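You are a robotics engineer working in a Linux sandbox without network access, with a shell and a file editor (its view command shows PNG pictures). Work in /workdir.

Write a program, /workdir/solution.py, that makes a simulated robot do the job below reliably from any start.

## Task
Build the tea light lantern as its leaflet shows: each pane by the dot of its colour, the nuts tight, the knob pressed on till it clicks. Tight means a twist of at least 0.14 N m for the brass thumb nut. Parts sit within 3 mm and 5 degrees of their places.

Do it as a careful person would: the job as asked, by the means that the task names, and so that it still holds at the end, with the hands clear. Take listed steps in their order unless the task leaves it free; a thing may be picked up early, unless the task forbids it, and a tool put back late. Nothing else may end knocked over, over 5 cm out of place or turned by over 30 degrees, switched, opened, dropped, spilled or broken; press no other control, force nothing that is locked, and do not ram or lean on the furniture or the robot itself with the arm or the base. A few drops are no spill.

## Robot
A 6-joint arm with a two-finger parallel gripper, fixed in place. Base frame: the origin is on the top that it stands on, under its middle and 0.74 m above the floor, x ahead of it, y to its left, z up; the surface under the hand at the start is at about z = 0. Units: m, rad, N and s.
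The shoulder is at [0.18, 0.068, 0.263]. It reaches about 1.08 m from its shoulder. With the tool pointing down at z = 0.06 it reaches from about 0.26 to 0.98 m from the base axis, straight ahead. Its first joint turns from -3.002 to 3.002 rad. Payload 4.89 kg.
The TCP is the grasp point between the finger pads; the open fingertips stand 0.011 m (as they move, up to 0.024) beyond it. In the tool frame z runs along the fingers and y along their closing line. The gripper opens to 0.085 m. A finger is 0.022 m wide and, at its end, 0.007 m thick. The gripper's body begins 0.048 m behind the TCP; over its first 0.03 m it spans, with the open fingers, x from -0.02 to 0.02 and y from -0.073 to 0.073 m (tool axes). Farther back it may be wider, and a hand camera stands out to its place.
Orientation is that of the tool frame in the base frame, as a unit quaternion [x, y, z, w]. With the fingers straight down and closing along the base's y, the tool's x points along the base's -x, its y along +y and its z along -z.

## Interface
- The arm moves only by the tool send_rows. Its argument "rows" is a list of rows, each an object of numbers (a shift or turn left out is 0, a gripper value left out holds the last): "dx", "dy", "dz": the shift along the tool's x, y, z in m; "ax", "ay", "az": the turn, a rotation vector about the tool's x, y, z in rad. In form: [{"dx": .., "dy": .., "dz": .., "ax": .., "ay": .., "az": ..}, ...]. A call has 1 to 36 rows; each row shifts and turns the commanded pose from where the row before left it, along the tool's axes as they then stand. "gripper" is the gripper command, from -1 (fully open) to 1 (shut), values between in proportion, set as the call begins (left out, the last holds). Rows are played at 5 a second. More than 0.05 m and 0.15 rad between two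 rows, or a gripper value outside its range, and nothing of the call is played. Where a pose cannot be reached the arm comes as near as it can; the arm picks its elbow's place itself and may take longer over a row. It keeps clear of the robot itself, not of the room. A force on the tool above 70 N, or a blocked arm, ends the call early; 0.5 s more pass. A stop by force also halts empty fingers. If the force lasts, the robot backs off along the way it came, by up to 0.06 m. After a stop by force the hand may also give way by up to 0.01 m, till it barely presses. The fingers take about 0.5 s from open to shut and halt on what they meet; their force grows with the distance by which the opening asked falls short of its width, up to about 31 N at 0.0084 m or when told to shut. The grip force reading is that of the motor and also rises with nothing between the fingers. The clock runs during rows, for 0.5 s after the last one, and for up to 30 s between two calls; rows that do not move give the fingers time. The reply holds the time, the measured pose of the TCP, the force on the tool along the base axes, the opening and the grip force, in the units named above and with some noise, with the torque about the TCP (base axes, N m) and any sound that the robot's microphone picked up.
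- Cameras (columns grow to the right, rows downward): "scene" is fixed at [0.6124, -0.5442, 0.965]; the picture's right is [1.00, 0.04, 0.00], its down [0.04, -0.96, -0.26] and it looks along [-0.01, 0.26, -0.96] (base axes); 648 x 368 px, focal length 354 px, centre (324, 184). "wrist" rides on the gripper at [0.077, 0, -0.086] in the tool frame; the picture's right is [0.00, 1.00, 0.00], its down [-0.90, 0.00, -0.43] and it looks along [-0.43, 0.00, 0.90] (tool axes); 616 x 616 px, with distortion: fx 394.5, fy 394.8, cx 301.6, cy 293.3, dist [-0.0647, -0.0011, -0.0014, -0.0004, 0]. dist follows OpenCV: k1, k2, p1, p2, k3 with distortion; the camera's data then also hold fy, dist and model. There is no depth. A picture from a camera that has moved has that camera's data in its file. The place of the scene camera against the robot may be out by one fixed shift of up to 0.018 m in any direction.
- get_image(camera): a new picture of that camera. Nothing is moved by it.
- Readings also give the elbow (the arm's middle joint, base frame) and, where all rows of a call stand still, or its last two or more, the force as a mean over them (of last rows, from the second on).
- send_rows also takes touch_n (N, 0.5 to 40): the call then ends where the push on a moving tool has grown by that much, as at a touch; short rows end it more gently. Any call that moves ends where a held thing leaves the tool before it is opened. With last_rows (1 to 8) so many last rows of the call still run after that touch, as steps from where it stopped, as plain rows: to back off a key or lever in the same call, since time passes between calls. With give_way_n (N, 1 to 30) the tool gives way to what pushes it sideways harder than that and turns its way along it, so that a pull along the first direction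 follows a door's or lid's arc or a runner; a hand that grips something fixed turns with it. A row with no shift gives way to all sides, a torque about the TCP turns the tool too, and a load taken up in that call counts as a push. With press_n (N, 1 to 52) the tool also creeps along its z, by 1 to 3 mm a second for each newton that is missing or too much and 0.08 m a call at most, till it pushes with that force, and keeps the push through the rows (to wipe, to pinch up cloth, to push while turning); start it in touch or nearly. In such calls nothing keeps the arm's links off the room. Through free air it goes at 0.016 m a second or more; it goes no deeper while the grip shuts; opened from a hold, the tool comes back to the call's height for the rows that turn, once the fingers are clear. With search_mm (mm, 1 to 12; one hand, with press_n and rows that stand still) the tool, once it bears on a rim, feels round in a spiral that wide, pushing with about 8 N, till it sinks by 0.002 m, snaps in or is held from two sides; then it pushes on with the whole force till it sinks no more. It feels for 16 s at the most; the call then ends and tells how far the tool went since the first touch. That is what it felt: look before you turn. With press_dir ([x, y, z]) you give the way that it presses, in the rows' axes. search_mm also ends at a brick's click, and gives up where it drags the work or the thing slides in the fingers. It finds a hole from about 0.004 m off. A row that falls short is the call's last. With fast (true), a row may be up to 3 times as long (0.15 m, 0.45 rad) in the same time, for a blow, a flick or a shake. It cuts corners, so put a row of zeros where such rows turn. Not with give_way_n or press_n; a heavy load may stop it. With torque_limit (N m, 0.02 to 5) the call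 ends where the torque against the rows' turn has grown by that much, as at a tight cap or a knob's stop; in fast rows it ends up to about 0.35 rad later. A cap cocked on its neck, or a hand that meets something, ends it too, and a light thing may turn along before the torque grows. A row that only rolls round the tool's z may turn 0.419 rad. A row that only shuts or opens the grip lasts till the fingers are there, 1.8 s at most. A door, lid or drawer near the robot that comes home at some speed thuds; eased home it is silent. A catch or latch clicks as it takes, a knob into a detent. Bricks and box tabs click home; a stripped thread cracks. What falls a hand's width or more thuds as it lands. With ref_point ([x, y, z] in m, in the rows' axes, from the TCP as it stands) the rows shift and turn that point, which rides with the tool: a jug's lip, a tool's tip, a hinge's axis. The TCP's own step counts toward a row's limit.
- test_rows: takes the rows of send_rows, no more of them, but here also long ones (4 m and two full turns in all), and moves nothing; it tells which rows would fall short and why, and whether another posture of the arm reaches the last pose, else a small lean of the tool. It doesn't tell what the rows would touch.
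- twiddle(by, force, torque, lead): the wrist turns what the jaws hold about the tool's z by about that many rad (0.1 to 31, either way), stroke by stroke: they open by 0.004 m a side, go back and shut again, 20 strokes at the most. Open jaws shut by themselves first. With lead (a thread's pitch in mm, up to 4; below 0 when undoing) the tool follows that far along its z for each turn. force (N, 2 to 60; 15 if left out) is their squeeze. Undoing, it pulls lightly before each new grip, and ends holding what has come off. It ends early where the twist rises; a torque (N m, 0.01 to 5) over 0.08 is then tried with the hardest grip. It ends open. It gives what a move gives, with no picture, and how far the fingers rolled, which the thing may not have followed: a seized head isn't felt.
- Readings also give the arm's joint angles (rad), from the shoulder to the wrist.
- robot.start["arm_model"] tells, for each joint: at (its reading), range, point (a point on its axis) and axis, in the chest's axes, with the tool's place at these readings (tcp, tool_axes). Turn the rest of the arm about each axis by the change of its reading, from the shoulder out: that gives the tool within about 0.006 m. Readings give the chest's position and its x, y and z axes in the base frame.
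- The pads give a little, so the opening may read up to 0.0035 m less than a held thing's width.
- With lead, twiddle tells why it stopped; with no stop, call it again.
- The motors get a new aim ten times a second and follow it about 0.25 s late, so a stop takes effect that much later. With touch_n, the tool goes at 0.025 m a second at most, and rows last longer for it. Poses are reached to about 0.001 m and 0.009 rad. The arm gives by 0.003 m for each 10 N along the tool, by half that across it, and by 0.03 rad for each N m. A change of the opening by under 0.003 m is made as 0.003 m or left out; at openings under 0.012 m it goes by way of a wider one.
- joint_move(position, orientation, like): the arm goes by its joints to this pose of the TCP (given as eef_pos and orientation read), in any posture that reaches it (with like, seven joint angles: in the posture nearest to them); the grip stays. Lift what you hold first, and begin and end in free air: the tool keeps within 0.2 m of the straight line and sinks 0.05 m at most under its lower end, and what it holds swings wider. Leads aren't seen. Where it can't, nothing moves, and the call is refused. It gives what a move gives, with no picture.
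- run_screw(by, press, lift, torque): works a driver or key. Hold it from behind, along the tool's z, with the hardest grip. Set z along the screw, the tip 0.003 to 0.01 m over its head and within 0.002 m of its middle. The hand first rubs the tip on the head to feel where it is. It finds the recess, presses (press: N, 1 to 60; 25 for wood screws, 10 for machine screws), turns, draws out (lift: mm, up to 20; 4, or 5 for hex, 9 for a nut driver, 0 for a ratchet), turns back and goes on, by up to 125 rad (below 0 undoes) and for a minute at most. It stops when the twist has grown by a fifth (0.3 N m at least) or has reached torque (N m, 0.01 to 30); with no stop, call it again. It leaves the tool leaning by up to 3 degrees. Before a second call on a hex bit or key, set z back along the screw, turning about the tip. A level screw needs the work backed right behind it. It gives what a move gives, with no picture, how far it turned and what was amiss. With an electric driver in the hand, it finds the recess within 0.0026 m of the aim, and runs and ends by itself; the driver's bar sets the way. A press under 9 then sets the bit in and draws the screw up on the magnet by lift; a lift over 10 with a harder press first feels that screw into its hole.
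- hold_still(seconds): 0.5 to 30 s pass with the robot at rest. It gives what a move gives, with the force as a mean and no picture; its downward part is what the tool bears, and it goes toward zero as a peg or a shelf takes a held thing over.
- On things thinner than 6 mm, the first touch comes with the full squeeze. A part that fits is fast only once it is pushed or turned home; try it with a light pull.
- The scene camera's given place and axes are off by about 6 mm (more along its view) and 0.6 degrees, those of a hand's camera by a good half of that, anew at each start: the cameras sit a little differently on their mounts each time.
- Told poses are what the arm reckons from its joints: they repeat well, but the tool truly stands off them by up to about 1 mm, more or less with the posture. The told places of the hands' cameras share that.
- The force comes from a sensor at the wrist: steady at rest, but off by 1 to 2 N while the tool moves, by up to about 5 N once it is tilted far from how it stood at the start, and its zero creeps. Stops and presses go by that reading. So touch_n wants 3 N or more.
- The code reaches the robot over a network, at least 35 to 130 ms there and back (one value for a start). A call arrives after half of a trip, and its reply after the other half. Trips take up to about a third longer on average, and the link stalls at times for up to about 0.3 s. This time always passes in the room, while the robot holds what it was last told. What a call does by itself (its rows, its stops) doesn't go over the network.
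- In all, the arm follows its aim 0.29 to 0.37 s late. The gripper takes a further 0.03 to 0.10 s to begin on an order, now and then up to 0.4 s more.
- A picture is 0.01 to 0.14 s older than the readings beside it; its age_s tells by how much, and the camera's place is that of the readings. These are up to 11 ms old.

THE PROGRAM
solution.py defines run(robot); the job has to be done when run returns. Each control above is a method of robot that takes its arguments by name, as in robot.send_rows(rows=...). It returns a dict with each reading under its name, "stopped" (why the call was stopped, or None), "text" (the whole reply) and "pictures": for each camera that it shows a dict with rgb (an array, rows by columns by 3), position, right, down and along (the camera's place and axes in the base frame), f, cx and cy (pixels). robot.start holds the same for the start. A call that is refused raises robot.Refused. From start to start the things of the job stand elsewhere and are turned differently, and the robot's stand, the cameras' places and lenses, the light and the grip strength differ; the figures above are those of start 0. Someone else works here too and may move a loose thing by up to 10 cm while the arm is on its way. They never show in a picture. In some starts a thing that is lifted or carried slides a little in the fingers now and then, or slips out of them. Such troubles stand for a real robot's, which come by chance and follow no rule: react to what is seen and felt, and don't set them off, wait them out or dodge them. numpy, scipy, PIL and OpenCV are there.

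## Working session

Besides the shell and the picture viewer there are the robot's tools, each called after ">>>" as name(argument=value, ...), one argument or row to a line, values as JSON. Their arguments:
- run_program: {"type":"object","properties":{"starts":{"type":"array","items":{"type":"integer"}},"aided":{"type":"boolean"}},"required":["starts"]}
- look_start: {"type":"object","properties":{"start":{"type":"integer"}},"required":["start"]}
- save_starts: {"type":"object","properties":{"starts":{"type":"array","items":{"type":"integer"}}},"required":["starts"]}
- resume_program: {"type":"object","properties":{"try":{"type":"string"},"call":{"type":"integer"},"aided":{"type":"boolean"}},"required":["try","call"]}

Start 0 reads:
t: 0.0
eef_pos: [0.4532, -0.424, 0.2622]
orientation: [0.0, 1.0, 0.0, 0.0]
ft_force: [0.0, 0.0, 0.0]
ft_torque: [0.0, 0.0, 0.0]
finger_gap: 0.085
grasp_force: 0.0
joint angles: [-1.058, 0.258, 0.0, 1.759, 2.018, 1.571, -1.058]
elbow: [0.1201, -0.0909, 0.6742]
chest position: [-0.0002, -0.0001, 0.2629]
chest axes: [[1.0, 0.0, 0.0], [0.0, 1.0, 0.0], [0.0, 0.0, 1.0]]
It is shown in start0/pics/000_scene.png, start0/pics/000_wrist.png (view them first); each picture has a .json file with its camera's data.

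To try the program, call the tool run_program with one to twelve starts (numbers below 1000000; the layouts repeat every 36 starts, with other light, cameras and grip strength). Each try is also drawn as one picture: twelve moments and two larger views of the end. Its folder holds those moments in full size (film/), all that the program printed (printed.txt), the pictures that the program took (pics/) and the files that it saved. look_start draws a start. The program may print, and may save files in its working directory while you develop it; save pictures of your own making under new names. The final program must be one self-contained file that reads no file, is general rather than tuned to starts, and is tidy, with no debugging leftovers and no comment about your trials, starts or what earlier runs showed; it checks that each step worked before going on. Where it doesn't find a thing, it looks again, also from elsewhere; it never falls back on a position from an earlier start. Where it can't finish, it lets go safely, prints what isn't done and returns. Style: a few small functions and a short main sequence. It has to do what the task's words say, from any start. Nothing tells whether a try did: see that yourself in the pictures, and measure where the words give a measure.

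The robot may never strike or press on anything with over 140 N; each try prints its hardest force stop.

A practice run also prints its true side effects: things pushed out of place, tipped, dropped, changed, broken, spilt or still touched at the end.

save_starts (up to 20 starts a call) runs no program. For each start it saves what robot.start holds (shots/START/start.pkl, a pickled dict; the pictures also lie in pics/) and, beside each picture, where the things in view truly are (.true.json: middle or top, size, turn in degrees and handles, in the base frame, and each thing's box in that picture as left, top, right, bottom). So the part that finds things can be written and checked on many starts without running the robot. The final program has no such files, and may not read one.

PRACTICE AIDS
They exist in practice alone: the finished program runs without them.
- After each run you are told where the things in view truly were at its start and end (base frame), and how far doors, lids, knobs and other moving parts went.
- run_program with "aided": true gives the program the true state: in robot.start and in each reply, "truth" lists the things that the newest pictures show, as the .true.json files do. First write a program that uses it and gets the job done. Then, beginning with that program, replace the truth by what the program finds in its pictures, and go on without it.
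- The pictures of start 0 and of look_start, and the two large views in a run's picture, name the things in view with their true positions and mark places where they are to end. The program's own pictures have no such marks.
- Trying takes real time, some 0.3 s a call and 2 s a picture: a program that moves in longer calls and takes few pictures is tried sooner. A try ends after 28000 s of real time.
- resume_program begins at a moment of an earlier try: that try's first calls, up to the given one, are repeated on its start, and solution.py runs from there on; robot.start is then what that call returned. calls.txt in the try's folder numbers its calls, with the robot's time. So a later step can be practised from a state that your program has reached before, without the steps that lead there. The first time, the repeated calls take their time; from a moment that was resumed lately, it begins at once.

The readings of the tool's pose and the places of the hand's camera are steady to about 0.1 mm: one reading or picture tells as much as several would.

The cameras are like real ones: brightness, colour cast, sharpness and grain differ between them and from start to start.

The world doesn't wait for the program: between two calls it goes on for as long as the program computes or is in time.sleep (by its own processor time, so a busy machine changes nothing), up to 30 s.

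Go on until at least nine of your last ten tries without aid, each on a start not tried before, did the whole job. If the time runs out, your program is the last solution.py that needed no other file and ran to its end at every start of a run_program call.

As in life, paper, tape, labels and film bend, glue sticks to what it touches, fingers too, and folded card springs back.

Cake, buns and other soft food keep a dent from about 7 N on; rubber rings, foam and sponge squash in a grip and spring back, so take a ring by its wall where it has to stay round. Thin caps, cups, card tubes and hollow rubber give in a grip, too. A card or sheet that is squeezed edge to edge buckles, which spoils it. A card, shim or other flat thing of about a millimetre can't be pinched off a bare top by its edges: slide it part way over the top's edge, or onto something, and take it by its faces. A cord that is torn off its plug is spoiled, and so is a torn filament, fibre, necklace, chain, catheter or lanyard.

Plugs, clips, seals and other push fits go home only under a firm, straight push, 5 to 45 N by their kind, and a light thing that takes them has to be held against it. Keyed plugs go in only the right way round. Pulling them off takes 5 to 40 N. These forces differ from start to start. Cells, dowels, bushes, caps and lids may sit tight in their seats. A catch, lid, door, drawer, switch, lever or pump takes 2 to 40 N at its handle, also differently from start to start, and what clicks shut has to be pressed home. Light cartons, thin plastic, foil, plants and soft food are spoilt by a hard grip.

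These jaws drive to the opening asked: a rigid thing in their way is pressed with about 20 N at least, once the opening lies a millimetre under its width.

```bash
cd /workdir && ls -laR . | head -50 && cat start0/pics/*.json; nproc; free -g; python3 -V; pip list 2>/dev/null
```

```text
.:
total 16
drwxr-xr-x  4 agent agent 4096 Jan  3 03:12 .
drwxr-xr-x 22 root  root  4096 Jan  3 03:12 ..
drwxr-xr-x  2 agent agent 4096 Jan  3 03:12 pics
drwxr-xr-x  3 agent agent 4096 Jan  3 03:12 start0

./pics:
total 8
drwxr-xr-x 2 agent agent 4096 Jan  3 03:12 .
drwxr-xr-x 4 agent agent 4096 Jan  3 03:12 ..

./start0:
total 12
drwxr-xr-x 3 agent agent 4096 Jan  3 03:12 .
drwxr-xr-x 4 agent agent 4096 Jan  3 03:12 ..
drwxr-xr-x 2 agent agent 4096 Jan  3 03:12 pics

./start0/pics:
total 908
drwxr-xr-x 2 agent agent   4096 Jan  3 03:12 .
drwxr-xr-x 3 agent agent   4096 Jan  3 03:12 ..
-rw-r--r-- 1 agent agent    196 Jan  1  1970 000_scene.json
-rw-r--r-- 1 agent agent 361241 Jan  1  1970 000_scene.png
-rw-r--r-- 1 agent agent    276 Jan  1  1970 000_wrist.json
-rw-r--r-- 1 agent agent 546911 Jan  1  1970 000_wrist.png
{"position": [0.6124, -0.5442, 0.965], "right": [0.9993, 0.0372, 0.0], "down": [0.0359, -0.9643, -0.2623], "along": [-0.0098, 0.2621, -0.965], "f": 354.3, "cx": 324.0, "cy": 184.0, "age_s": 0.067}{"position": [0.3772, -0.423, 0.3492], "right": [0.0006, 1.0, 0.0007], "down": [0.9031, -0.0009, 0.4294], "along": [0.4294, 0.0003, -0.9031], "f": 394.5, "cx": 301.6, "cy": 293.3, "fy": 394.8, "dist": [-0.0647, -0.0011, -0.0014, -0.0004, 0], "model": "radial", "age_s": 0.084}2
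               total        used        free      shared  buff/cache   available
Mem:               3           0           3           0           0           3
Swap:              0           0           0
Python 3.13.15
```

View /workdir/start0/pics/000_scene.png

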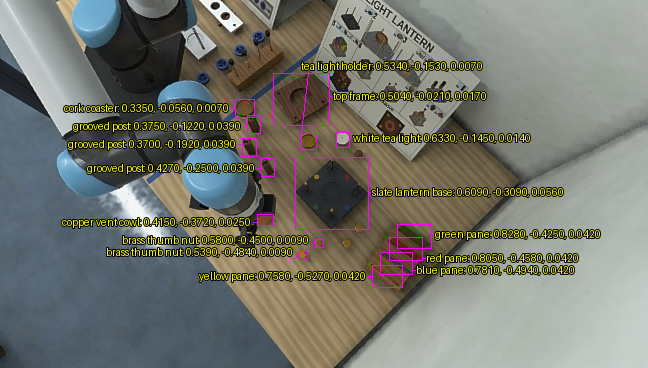

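View /workdir/start0/pics/000_wrist.png

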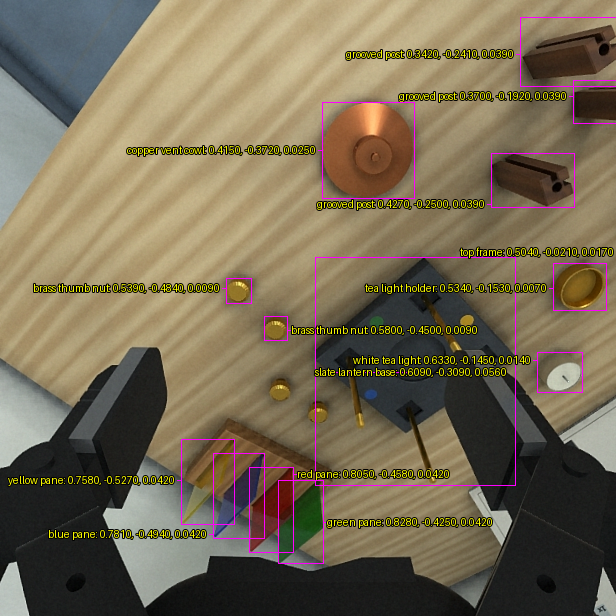

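>>> save_starts(
  starts=[0,1,2,3,4,5,6,7,8,9,10,11,12,13,14,15,16,17,18,19],
)

```text
shots/0: start.pkl, pics/000_scene.true.json, pics/000_wrist.true.json
shots/1: start.pkl, pics/000_scene.true.json, pics/000_wrist.true.json
shots/2: start.pkl, pics/000_scene.true.json, pics/000_wrist.true.json
shots/3: start.pkl, pics/000_scene.true.json, pics/000_wrist.true.json
shots/4: start.pkl, pics/000_scene.true.json, pics/000_wrist.true.json
shots/5: start.pkl, pics/000_scene.true.json, pics/000_wrist.true.json
shots/6: start.pkl, pics/000_scene.true.json, pics/000_wrist.true.json
shots/7: start.pkl, pics/000_scene.true.json, pics/000_wrist.true.json
shots/8: start.pkl, pics/000_scene.true.json, pics/000_wrist.true.json
shots/9: start.pkl, pics/000_scene.true.json, pics/000_wrist.true.json
shots/10: start.pkl, pics/000_scene.true.json, pics/000_wrist.true.json
shots/11: start.pkl, pics/000_scene.true.json, pics/000_wrist.true.json
shots/12: start.pkl, pics/000_scene.true.json, pics/000_wrist.true.json
shots/13: start.pkl, pics/000_scene.true.json, pics/000_wrist.true.json
shots/14: start.pkl, pics/000_scene.true.json, pics/000_wrist.true.json
shots/15: start.pkl, pics/000_scene.true.json, pics/000_wrist.true.json
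shots/16: start.pkl, pics/000_scene.true.json, pics/000_wrist.true.json
shots/17: start.pkl, pics/000_scene.true.json, pics/000_wrist.true.json
shots/18: start.pkl, pics/000_scene.true.json, pics/000_wrist.true.json
shots/19: start.pkl, pics/000_scene.true.json, pics/000_wrist.true.json
```

>>> look_start(
  start=1,
)

```text
t: 0.0
eef_pos: [0.5952, -0.1182, 0.3318]
orientation: [0.0, 1.0, 0.0, 0.001]
ft_force: [0.0, 0.0, 0.0]
ft_torque: [0.0, 0.0, 0.0]
finger_gap: 0.0852
grasp_force: 0.1
joint angles: [-0.464, 0.131, 0.0, 1.726, 1.859, 1.571, -0.464]
elbow: [0.1121, -0.0181, 0.684]
chest position: [-0.0, -0.0002, 0.2632]
chest axes: [[1.0, 0.0, 0.0], [0.0, 1.0, 0.0], [0.0, 0.0, 1.0]]
pictures: runs/002_start1/pics/000_scene.png, runs/002_start1/pics/000_wrist.png
```

```bash
cd /workdir && ls -R shots/0 runs; cat shots/0/pics/000_scene.true.json; echo; cat shots/0/pics/000_wrist.true.json; python3 -c "
import pickle
d=pickle.load(open('shots/0/start.pkl','rb'))
for k,v in d.items():
    if k!='pictures': print(k,v)
for k,v in d['pictures'].items(): print(k,{a:(b if a!='rgb' else b.shape) for a,b in v.items()})
import cv2,scipy,numpy;print(cv2.__version__,scipy.__version__,numpy.__version__)
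"
```

```text
runs:
002_start1

runs/002_start1:
pics

runs/002_start1/pics:
000_scene.json
000_scene.png
000_wrist.json
000_wrist.png

shots/0:
pics
start.pkl

shots/0/pics:
000_scene.json
000_scene.png
000_scene.true.json
000_wrist.json
000_wrist.png
000_wrist.true.json
{"time_s": 0.0, "things": [{"name": "slate lantern base", "centre": [0.609, -0.309, 0.056], "size": [0.144, 0.144, 0.112], "yaw": 137.0, "tilt": 0, "foot_top_z": [0.0, 0.112], "box": [295, 157, 368, 229]}, {"name": "cork coaster", "centre": [0.335, -0.056, 0.007], "size": [0.056, 0.056, 0.013], "yaw": 75.0, "tilt": 0, "foot_top_z": [0.0, 0.013], "box": [235, 99, 254, 117]}, {"name": "tea light holder", "centre": [0.534, -0.153, 0.007], "size": [0.044, 0.044, 0.013], "yaw": 152.0, "tilt": 0, "foot_top_z": [0.0, 0.013], "box": [301, 133, 316, 149]}, {"name": "white tea light", "centre": [0.633, -0.145, 0.014], "size": [0.038, 0.038, 0.028], "yaw": -136.0, "tilt": 0, "foot_top_z": [0.0, 0.028], "box": [336, 132, 349, 147]}, {"name": "grooved post", "centre": [0.375, -0.122, 0.039], "size": [0.02, 0.02, 0.078], "yaw": 179.0, "tilt": 0, "foot_top_z": [0.0, 0.078], "box": [247, 115, 260, 133]}, {"name": "grooved post", "centre": [0.37, -0.192, 0.039], "size": [0.02, 0.02, 0.078], "yaw": -74.0, "tilt": 0, "foot_top_z": [0.0, 0.078], "box": [242, 138, 256, 156]}, {"name": "grooved post", "centre": [0.342, -0.241, 0.039], "size": [0.02, 0.02, 0.078], "yaw": -51.0, "tilt": 0, "foot_top_z": [0.0, 0.078]}, {"name": "grooved post", "centre": [0.427, -0.25, 0.039], "size": [0.02, 0.02, 0.078], "yaw": -60.0, "tilt": 0, "foot_top_z": [0.0, 0.078], "box": [261, 158, 274, 176]}, {"name": "red pane", "centre": [0.805, -0.458, 0.042], "size": [0.084, 0.003, 0.072], "yaw": -35.0, "tilt": 3, "foot_top_z": [0.006, 0.078], "box":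 [389, 237, 422, 260]}, {"name": "yellow pane", "centre": [0.758, -0.527, 0.042], "size": [0.084, 0.003, 0.072], "yaw": -35.0, "tilt": 3, "foot_top_z": [0.006, 0.078], "box": [372, 265, 402, 287]}, {"name": "green pane", "centre": [0.828, -0.425, 0.042], "size": [0.084, 0.003, 0.072], "yaw": -35.0, "tilt": 3, "foot_top_z": [0.006, 0.078], "box": [397, 224, 431, 248]}, {"name": "blue pane", "centre": [0.781, -0.494, 0.042], "size": [0.084, 0.003, 0.072], "yaw": -35.0, "tilt": 3, "foot_top_z": [0.006, 0.078], "box": [380, 252, 412, 274]}, {"name": "top frame", "centre": [0.504, -0.021, 0.017], "size": [0.122, 0.122, 0.01], "yaw": -54.0, "tilt": 0, "foot_top_z": [0.012, 0.022], "box": [273, 73, 329, 125]}, {"name": "copper vent cowl", "centre": [0.415, -0.372, 0.025], "size": [0.074, 0.074, 0.05], "yaw": -25.0, "tilt": 0, "foot_top_z": [0.0, 0.05], "box": [257, 214, 273, 225]}, {"name": "brass thumb nut", "centre": [0.539, -0.484, 0.009], "size": [0.022, 0.022, 0.018], "yaw": 177.0, "tilt": 0, "foot_top_z": [0.0, 0.018], "box": [299, 251, 307, 259]}, {"name": "brass thumb nut", "centre": [0.58, -0.45, 0.009], "size": [0.022, 0.022, 0.018], "yaw": -155.0, "tilt": 0, "foot_top_z": [0.0, 0.018], "box": [315, 239, 323, 247]}]}
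{"time_s": 0.0, "things": [{"name": "slate lantern base", "centre": [0.609, -0.309, 0.056], "size": [0.144, 0.144, 0.112], "yaw": 137.0, "tilt": 0, "foot_top_z": [0.0, 0.112], "box": [315, 257, 515, 485]}, {"name": "cork coaster", "centre": [0.335, -0.056, 0.007], "size": [0.056, 0.056, 0.013], "yaw": 75.0, "tilt": 0, "foot_top_z": [0.0, 0.013]}, {"name": "tea light holder", "centre": [0.534, -0.153, 0.007], "size": [0.044, 0.044, 0.013], "yaw": 152.0, "tilt": 0, "foot_top_z": [0.0, 0.013], "box": [553, 263, 606, 310]}, {"name": "white tea light", "centre": [0.633, -0.145, 0.014], "size": [0.038, 0.038, 0.028], "yaw": -136.0, "tilt": 0, "foot_top_z": [0.0, 0.028], "box": [537, 352, 582, 392]}, {"name": "grooved post", "centre": [0.375, -0.122, 0.039], "size": [0.02, 0.02, 0.078], "yaw": 179.0, "tilt": 0, "foot_top_z": [0.0, 0.078]}, {"name": "grooved post", "centre": [0.37, -0.192, 0.039], "size": [0.02, 0.02, 0.078], "yaw": -74.0, "tilt": 0, "foot_top_z": [0.0, 0.078], "box": [573, 80, 644, 123]}, {"name": "grooved post", "centre": [0.342, -0.241, 0.039], "size": [0.02, 0.02, 0.078], "yaw": -51.0, "tilt": 0, "foot_top_z": [0.0, 0.078], "box": [520, 17, 625, 86]}, {"name": "grooved post", "centre": [0.427, -0.25, 0.039], "size": [0.02, 0.02, 0.078], "yaw": -60.0, "tilt": 0, "foot_top_z": [0.0, 0.078], "box": [491, 153, 574, 207]}, {"name": "red pane", "centre": [0.805, -0.458, 0.042], "size": [0.084, 0.003, 0.072], "yaw": -35.0, "tilt": 3, "foot_top_z": [0.006, 0.078], "box": [249, 467, 293, 552]}, {"name": "yellow pane", "centre": [0.758, -0.527, 0.042], "size": [0.084, 0.003, 0.072], "yaw": -35.0, "tilt": 3, "foot_top_z": [0.006, 0.078], "box": [181, 439, 234, 524]}, {"name": "green pane", "centre": [0.828, -0.425, 0.042], "size": [0.084, 0.003, 0.072], "yaw": -35.0, "tilt":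 3, "foot_top_z": [0.006, 0.078], "box": [278, 480, 323, 563]}, {"name": "blue pane", "centre": [0.781, -0.494, 0.042], "size": [0.084, 0.003, 0.072], "yaw": -35.0, "tilt": 3, "foot_top_z": [0.006, 0.078], "box": [213, 453, 264, 538]}, {"name": "top frame", "centre": [0.504, -0.021, 0.017], "size": [0.122, 0.122, 0.01], "yaw": -54.0, "tilt": 0, "foot_top_z": [0.012, 0.022], "box": [643, 245, 649, 266]}, {"name": "copper vent cowl", "centre": [0.415, -0.372, 0.025], "size": [0.074, 0.074, 0.05], "yaw": -25.0, "tilt": 0, "foot_top_z": [0.0, 0.05], "box": [322, 102, 414, 198]}, {"name": "brass thumb nut", "centre": [0.539, -0.484, 0.009], "size": [0.022, 0.022, 0.018], "yaw": 177.0, "tilt": 0, "foot_top_z": [0.0, 0.018], "box": [226, 278, 251, 303]}, {"name": "brass thumb nut", "centre": [0.58, -0.45, 0.009], "size": [0.022, 0.022, 0.018], "yaw": -155.0, "tilt": 0, "foot_top_z": [0.0, 0.018], "box": [264, 316, 287, 340]}]}stopped None
text t: 0.0
eef_pos: [0.4532, -0.424, 0.2622]
orientation: [0.0, 1.0, 0.0, 0.0]
ft_force: [0.0, 0.0, 0.0]
ft_torque: [0.0, 0.0, 0.0]
finger_gap: 0.085
grasp_force: 0.0
joint angles: [-1.058, 0.258, 0.0, 1.759, 2.018, 1.571, -1.058]
elbow: [0.1201, -0.0909, 0.6742]
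chest position: [-0.0002, -0.0001, 0.2629]
chest axes: [[1.0, 0.0, 0.0], [0.0, 1.0, 0.0], [0.0, 0.0, 1.0]]
t 0.0
eef_pos [0.4532, -0.424, 0.2622]
orientation [0.0, 1.0, 0.0, 0.0]
ft_force [0.0, 0.0, 0.0]
ft_torque [0.0, 0.0, 0.0]
finger_gap 0.085
grasp_force 0.0
joint angles [-1.058, 0.258, 0.0, 1.759, 2.018, 1.571, -1.058]
elbow [0.1201, -0.0909, 0.6742]
chest position [-0.0002, -0.0001, 0.2629]
chest axes [[1.0, 0.0, 0.0], [0.0, 1.0, 0.0], [0.0, 0.0, 1.0]]
arm_model {'at': [-1.05697, 0.25901, 0.0, 1.75877, 2.01795, 1.57115, -1.05732], 'range': [[-2.96706, 2.96706], [-1.65806, 1.95477], [0.0, 0.0], [0.03491, 2.86234], [-1.15192, 4.76475], [-2.96706, 2.96706], [-3.05433, 3.05433]], 'point': [[0.06, 0.0, 0.0], [0.1802, 0.0678, 0.0], [0.1802, 0.0678, 0.0], [0.1196, -0.0913, 0.4109], [0.2933, -0.3992, 0.2414], [0.4039, -0.3367, 0.2414], [0.4531, -0.4238, 0.1414]], 'axis': [[0.0, 0.0, 1.0], [0.8708, 0.4916, 0.0], [0.0, 0.0, 0.0], [0.8708, 0.4916, 0.0], [-0.8708, -0.4916, 0.0], [-0.4916, 0.8708, -0.0001], [-0.0002, -0.0002, -1.0]], 'slides': [False, False, False, False, False, False, False], 'tcp': [0.4531, -0.4239, -0.0006], 'tool_axes': [[-1.0, -0.0005, 0.0002], [-0.0005, 1.0, -0.0002], [-0.0002, -0.0002, -1.0]]}
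scene {'position': array([ 0.6124, -0.5442,  0.965 ]), 'right': array([0.9993, 0.0372, 0.    ]), 'down': array([ 0.0359, -0.9643, -0.2623]), 'along': array([-0.0098,  0.2621, -0.965 ]), 'f': 354.3, 'cx': 324.0, 'cy': 184.0, 'age_s': 0.067, 'rgb': (368, 648, 3)}
wrist {'position': array([ 0.3772, -0.423 ,  0.3492]), 'right': array([6.e-04, 1.e+00, 7.e-04]), 'down': array([ 9.031e-01, -9.000e-04,  4.294e-01]), 'along': array([ 4.294e-01,  3.000e-04, -9.031e-01]), 'f': 394.5, 'cx': 301.6, 'cy': 293.3, 'fy': 394.8, 'dist': array([-0.0647, -0.0011, -0.0014, -0.0004,  0.    ]), 'model': 'radial', 'age_s': 0.084, 'rgb': (616, 616, 3)}
4.12.0 1.16.1 2.3.5
```

View /workdir/runs/002_start1/pics/000_scene.png

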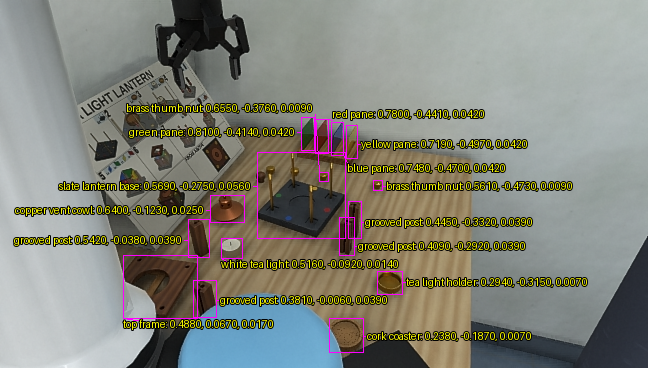

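View /workdir/runs/002_start1/pics/000_wrist.png

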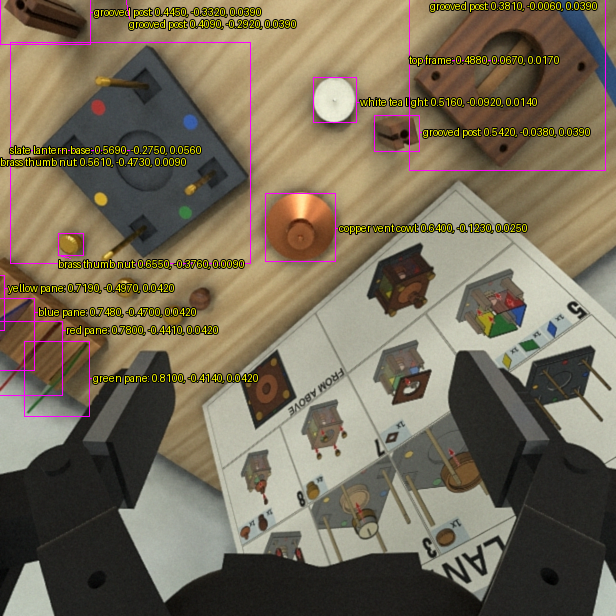

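>>> save_starts(
  starts=[20,21,22,23,24,25,26,27,28,29,30,31,32,33,34,35],
)

```text
shots/20: start.pkl, pics/000_scene.true.json, pics/000_wrist.true.json
shots/21: start.pkl, pics/000_scene.true.json, pics/000_wrist.true.json
shots/22: start.pkl, pics/000_scene.true.json, pics/000_wrist.true.json
shots/23: start.pkl, pics/000_scene.true.json, pics/000_wrist.true.json
shots/24: start.pkl, pics/000_scene.true.json, pics/000_wrist.true.json
shots/25: start.pkl, pics/000_scene.true.json, pics/000_wrist.true.json
shots/26: start.pkl, pics/000_scene.true.json, pics/000_wrist.true.json
shots/27: start.pkl, pics/000_scene.true.json, pics/000_wrist.true.json
shots/28: start.pkl, pics/000_scene.true.json, pics/000_wrist.true.json
shots/29: start.pkl, pics/000_scene.true.json, pics/000_wrist.true.json
shots/30: start.pkl, pics/000_scene.true.json, pics/000_wrist.true.json
shots/31: start.pkl, pics/000_scene.true.json, pics/000_wrist.true.json
shots/32: start.pkl, pics/000_scene.true.json, pics/000_wrist.true.json
shots/33: start.pkl, pics/000_scene.true.json, pics/000_wrist.true.json
shots/34: start.pkl, pics/000_scene.true.json, pics/000_wrist.true.json
shots/35: start.pkl, pics/000_scene.true.json, pics/000_wrist.true.json
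```

```bash
cd /workdir && mkdir -p v && cat > mont.py <<'E'
import pickle,numpy as np,cv2,sys
for cam,n,cols in (('scene',12,3),('wrist',12,4)):
  for k in range(3):
    ims=[]
    for s in range(k*n,k*n+n):
        d=pickle.load(open(f'shots/{s}/start.pkl','rb'))
        im=d['pictures'][cam]['rgb'][:,:,::-1].copy()
        if cam=='wrist': im=cv2.resize(im,(480,480),interpolation=cv2.INTER_AREA)
        cv2.putText(im,str(s),(5,25),0,0.9,(0,0,255),2)
        ims.append(im)
    cv2.imwrite(f'v/{cam}{k}.png',np.vstack([np.hstack(ims[i:i+cols]) for i in range(0,n,cols)]))
for s in range(36):
    d=pickle.load(open(f'shots/{s}/start.pkl','rb'))
    p=d['pictures']
    print(s,d['eef_pos'],d['orientation'],p['scene']['position'],p['scene']['f'],p['wrist']['f'],p['wrist']['rgb'].shape,p['scene']['rgb'].shape, d['chest position'])
E
sleep 20; python3 mont.py
```

```text
0 [0.4532, -0.424, 0.2622] [0.0, 1.0, 0.0, 0.0] [ 0.6124 -0.5442  0.965 ] 354.3 394.5 (616, 616, 3) (368, 648, 3) [-0.0002, -0.0001, 0.2629]
1 [0.5952, -0.1182, 0.3318] [0.0, 1.0, 0.0, 0.001] [-0.1337  0.0572  0.6026] 429.6 394.5 (616, 616, 3) (368, 648, 3) [-0.0, -0.0002, 0.2632]
2 [0.4834, -0.2173, 0.2731] [0.0, 1.0, 0.0, 0.0] [-4.249e-01  2.000e-04  9.054e-01] 505.5 394.5 (616, 616, 3) (368, 648, 3) [0.0, 0.0001, 0.2632]
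3 [0.4336, -0.0792, 0.2824] [-0.001, 1.0, -0.001, 0.0] [ 0.4691 -0.455   0.9904] 337.6 394.5 (616, 616, 3) (368, 648, 3) [-0.0002, -0.0, 0.263]
4 [0.4338, 0.1, 0.3515] [0.0, 1.0, 0.0, 0.0] [ 0.2308 -0.3685  0.9747] 505.5 394.5 (616, 616, 3) (368, 648, 3) [-0.0001, 0.0001, 0.263]
5 [-0.1823, -0.7542, 0.3455] [-0.001, 1.0, 0.001, -0.002] [-0.0265 -0.8082  0.9704] 405.5 394.5 (616, 616, 3) (368, 648, 3) [-0.0002, 0.0001, 0.2631]
6 [0.1656, -0.5936, 0.3134] [0.0, 1.0, 0.0, 0.0] [ 0.0386 -0.5011  0.869 ] 462.7 394.5 (616, 616, 3) (368, 648, 3) [-0.0001, -0.0, 0.2629]
7 [0.4814, 0.1517, 0.3155] [0.0, 1.0, 0.0, 0.0] [-0.0728 -0.2184  0.815 ] 432.8 394.5 (616, 616, 3) (368, 648, 3) [0.0001, 0.0, 0.263]
8 [0.5079, 0.1439, 0.3148] [-0.001, 1.0, -0.001, 0.0] [-0.3589 -0.0308  0.8704] 505.5 394.5 (616, 616, 3) (368, 648, 3) [0.0001, -0.0001, 0.2631]
9 [-0.0975, 0.4432, 0.3244] [-0.001, 1.0, 0.0, -0.001] [ 0.3187 -0.0259  0.8289] 491.7 394.5 (616, 616, 3) (368, 648, 3) [-0.0, -0.0, 0.2629]
10 [0.5772, 0.0153, 0.3119] [0.0, 1.0, 0.0, 0.0] [-0.0952  0.0366  0.6334] 437.9 394.5 (616, 616, 3) (368, 648, 3) [0.0001, -0.0002, 0.2628]
11 [0.235, -0.4438, 0.2555] [0.0, 1.0, 0.0, 0.0] [ 0.4096 -0.3982  0.9827] 413.5 394.5 (616, 616, 3) (368, 648, 3) [-0.0001, 0.0, 0.2629]
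12 [0.4864, -0.2701, 0.3212] [0.0, 1.0, 0.0, 0.0] [-0.1671 -0.0045  0.4999] 450.2 394.5 (616, 616, 3) (368, 648, 3) [0.0002, -0.0001, 0.263]
13 [0.615, 0.0537, 0.3248] [0.0, 1.0, 0.0, 0.0] [-0.2591 -0.0368  1.0134] 505.5 394.5 (616, 616, 3) (368, 648, 3) [0.0002, -0.0001, 0.263]
14 [0.2655, -0.5439, 0.3059] [-0.001, 1.0, 0.0, 0.0] [-0.3116 -0.1573  0.7068] 446.7 394.5 (616, 616, 3) (368, 648, 3) [-0.0, 0.0001, 0.2629]
15 [0.5647, 0.1587, 0.2577] [0.0, 1.0, 0.0, -0.001] [ 0.0969 -0.1115  0.9443] 411.2 394.5 (616, 616, 3) (368, 648, 3) [-0.0001, -0.0001, 0.2629]
16 [0.4277, -0.0579, 0.3394] [-0.001, 1.0, 0.001, -0.001] [ 0.0712 -0.3533  0.7736] 433.7 394.5 (616, 616, 3) (368, 648, 3) [0.0, -0.0001, 0.2631]
17 [0.2505, -0.4914, 0.2779] [0.0, 1.0, 0.0, 0.0] [ 0.4555 -0.691   1.3074] 505.5 394.5 (616, 616, 3) (368, 648, 3) [-0.0, 0.0001, 0.2631]
18 [0.4964, -0.0782, 0.2866] [0.0, 1.0, 0.001, 0.0] [-0.0765 -0.2429  0.6503] 505.5 394.5 (616, 616, 3) (368, 648, 3) [0.0001, 0.0, 0.263]
19 [0.306, -0.4817, 0.2475] [-0.001, 1.0, 0.0, 0.0] [ 0.2298 -0.2829  0.977 ] 505.5 394.5 (616, 616, 3) (368, 648, 3) [0.0001, -0.0, 0.2627]
20 [0.3561, -0.4125, 0.3506] [0.0, 1.0, 0.0, -0.001] [ 0.2497 -0.1878  0.9686] 438.4 394.5 (616, 616, 3) (368, 648, 3) [-0.0, 0.0002, 0.263]
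21 [0.6124, 0.1094, 0.3047] [0.001, 1.0, -0.001, 0.0] [-0.1801 -0.0243  0.645 ] 501.8 394.5 (616, 616, 3) (368, 648, 3) [-0.0, -0.0, 0.2629]
22 [0.6132, -0.1051, 0.3368] [0.0, 1.0, 0.0, 0.0] [-0.1208 -0.0693  0.6407] 378.4 394.5 (616, 616, 3) (368, 648, 3) [-0.0001, -0.0, 0.263]
23 [0.4498, 0.1653, 0.3154] [0.0, 1.0, 0.0, 0.0] [-0.0679 -0.2207  0.7971] 487.6 394.5 (616, 616, 3) (368, 648, 3) [-0.0001, -0.0001, 0.263]
24 [0.5002, -0.3249, 0.348] [0.0, 1.0, 0.0, 0.0] [ 0.5146 -0.535   1.0221] 413.5 394.5 (616, 616, 3) (368, 648, 3) [-0.0002, -0.0003, 0.263]
25 [0.5345, 0.0907, 0.2608] [0.001, 1.0, -0.001, 0.0] [ 0.4224 -0.4209  1.0147] 419.9 394.5 (616, 616, 3) (368, 648, 3) [-0.0001, -0.0001, 0.2631]
26 [0.4328, -0.1215, 0.3112] [0.001, 1.0, 0.0, 0.001] [-0.0707 -0.3334  0.6819] 396.0 394.5 (616, 616, 3) (368, 648, 3) [-0.0001, -0.0, 0.263]
27 [0.4773, 0.1088, 0.2504] [-0.001, 1.0, 0.0, 0.001] [-0.1474 -0.3248  0.6555] 505.5 394.5 (616, 616, 3) (368, 648, 3) [-0.0001, -0.0001, 0.2629]
28 [0.5801, -0.2022, 0.3387] [0.0, 1.0, 0.0, 0.0] [-0.0653 -0.2979  0.6569] 458.5 394.5 (616, 616, 3) (368, 648, 3) [0.0001, -0.0002, 0.2628]
29 [0.4758, 0.0073, 0.3208] [-0.001, 1.0, 0.0, 0.001] [ 0.0095 -0.2255  0.8077] 384.3 394.5 (616, 616, 3) (368, 648, 3) [0.0001, -0.0001, 0.263]
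30 [0.4579, 0.125, 0.3118] [0.001, 1.0, -0.001, 0.0] [-0.1672 -0.2053  1.1281] 505.5 394.5 (616, 616, 3) (368, 648, 3) [0.0001, 0.0001, 0.263]
31 [0.3343, -0.5041, 0.3261] [0.0, 1.0, 0.0, 0.0] [ 0.5407 -0.5618  0.9896] 336.9 394.5 (616, 616, 3) (368, 648, 3) [0.0, 0.0001, 0.2632]
32 [0.4522, -0.2503, 0.2724] [0.0, 1.0, 0.0, 0.001] [-0.2059 -0.2779  0.595 ] 488.2 394.5 (616, 616, 3) (368, 648, 3) [-0.0, 0.0, 0.2631]
33 [0.3421, -0.3766, 0.2989] [0.0, 1.0, -0.001, 0.0] [ 0.484  -0.5708  1.0094] 388.5 394.5 (616, 616, 3) (368, 648, 3) [0.0, 0.0001, 0.263]
34 [0.4906, 0.0184, 0.2901] [0.0, 1.0, 0.0, 0.0] [-0.0134 -0.2734  0.6637] 497.9 394.5 (616, 616, 3) (368, 648, 3) [-0.0001, 0.0001, 0.263]
35 [0.3679, -0.4162, 0.3122] [0.0, 1.0, 0.0, -0.001] [ 0.429  -0.6706  0.9447] 423.4 394.5 (616, 616, 3) (368, 648, 3) [-0.0001, -0.0001, 0.263]
```

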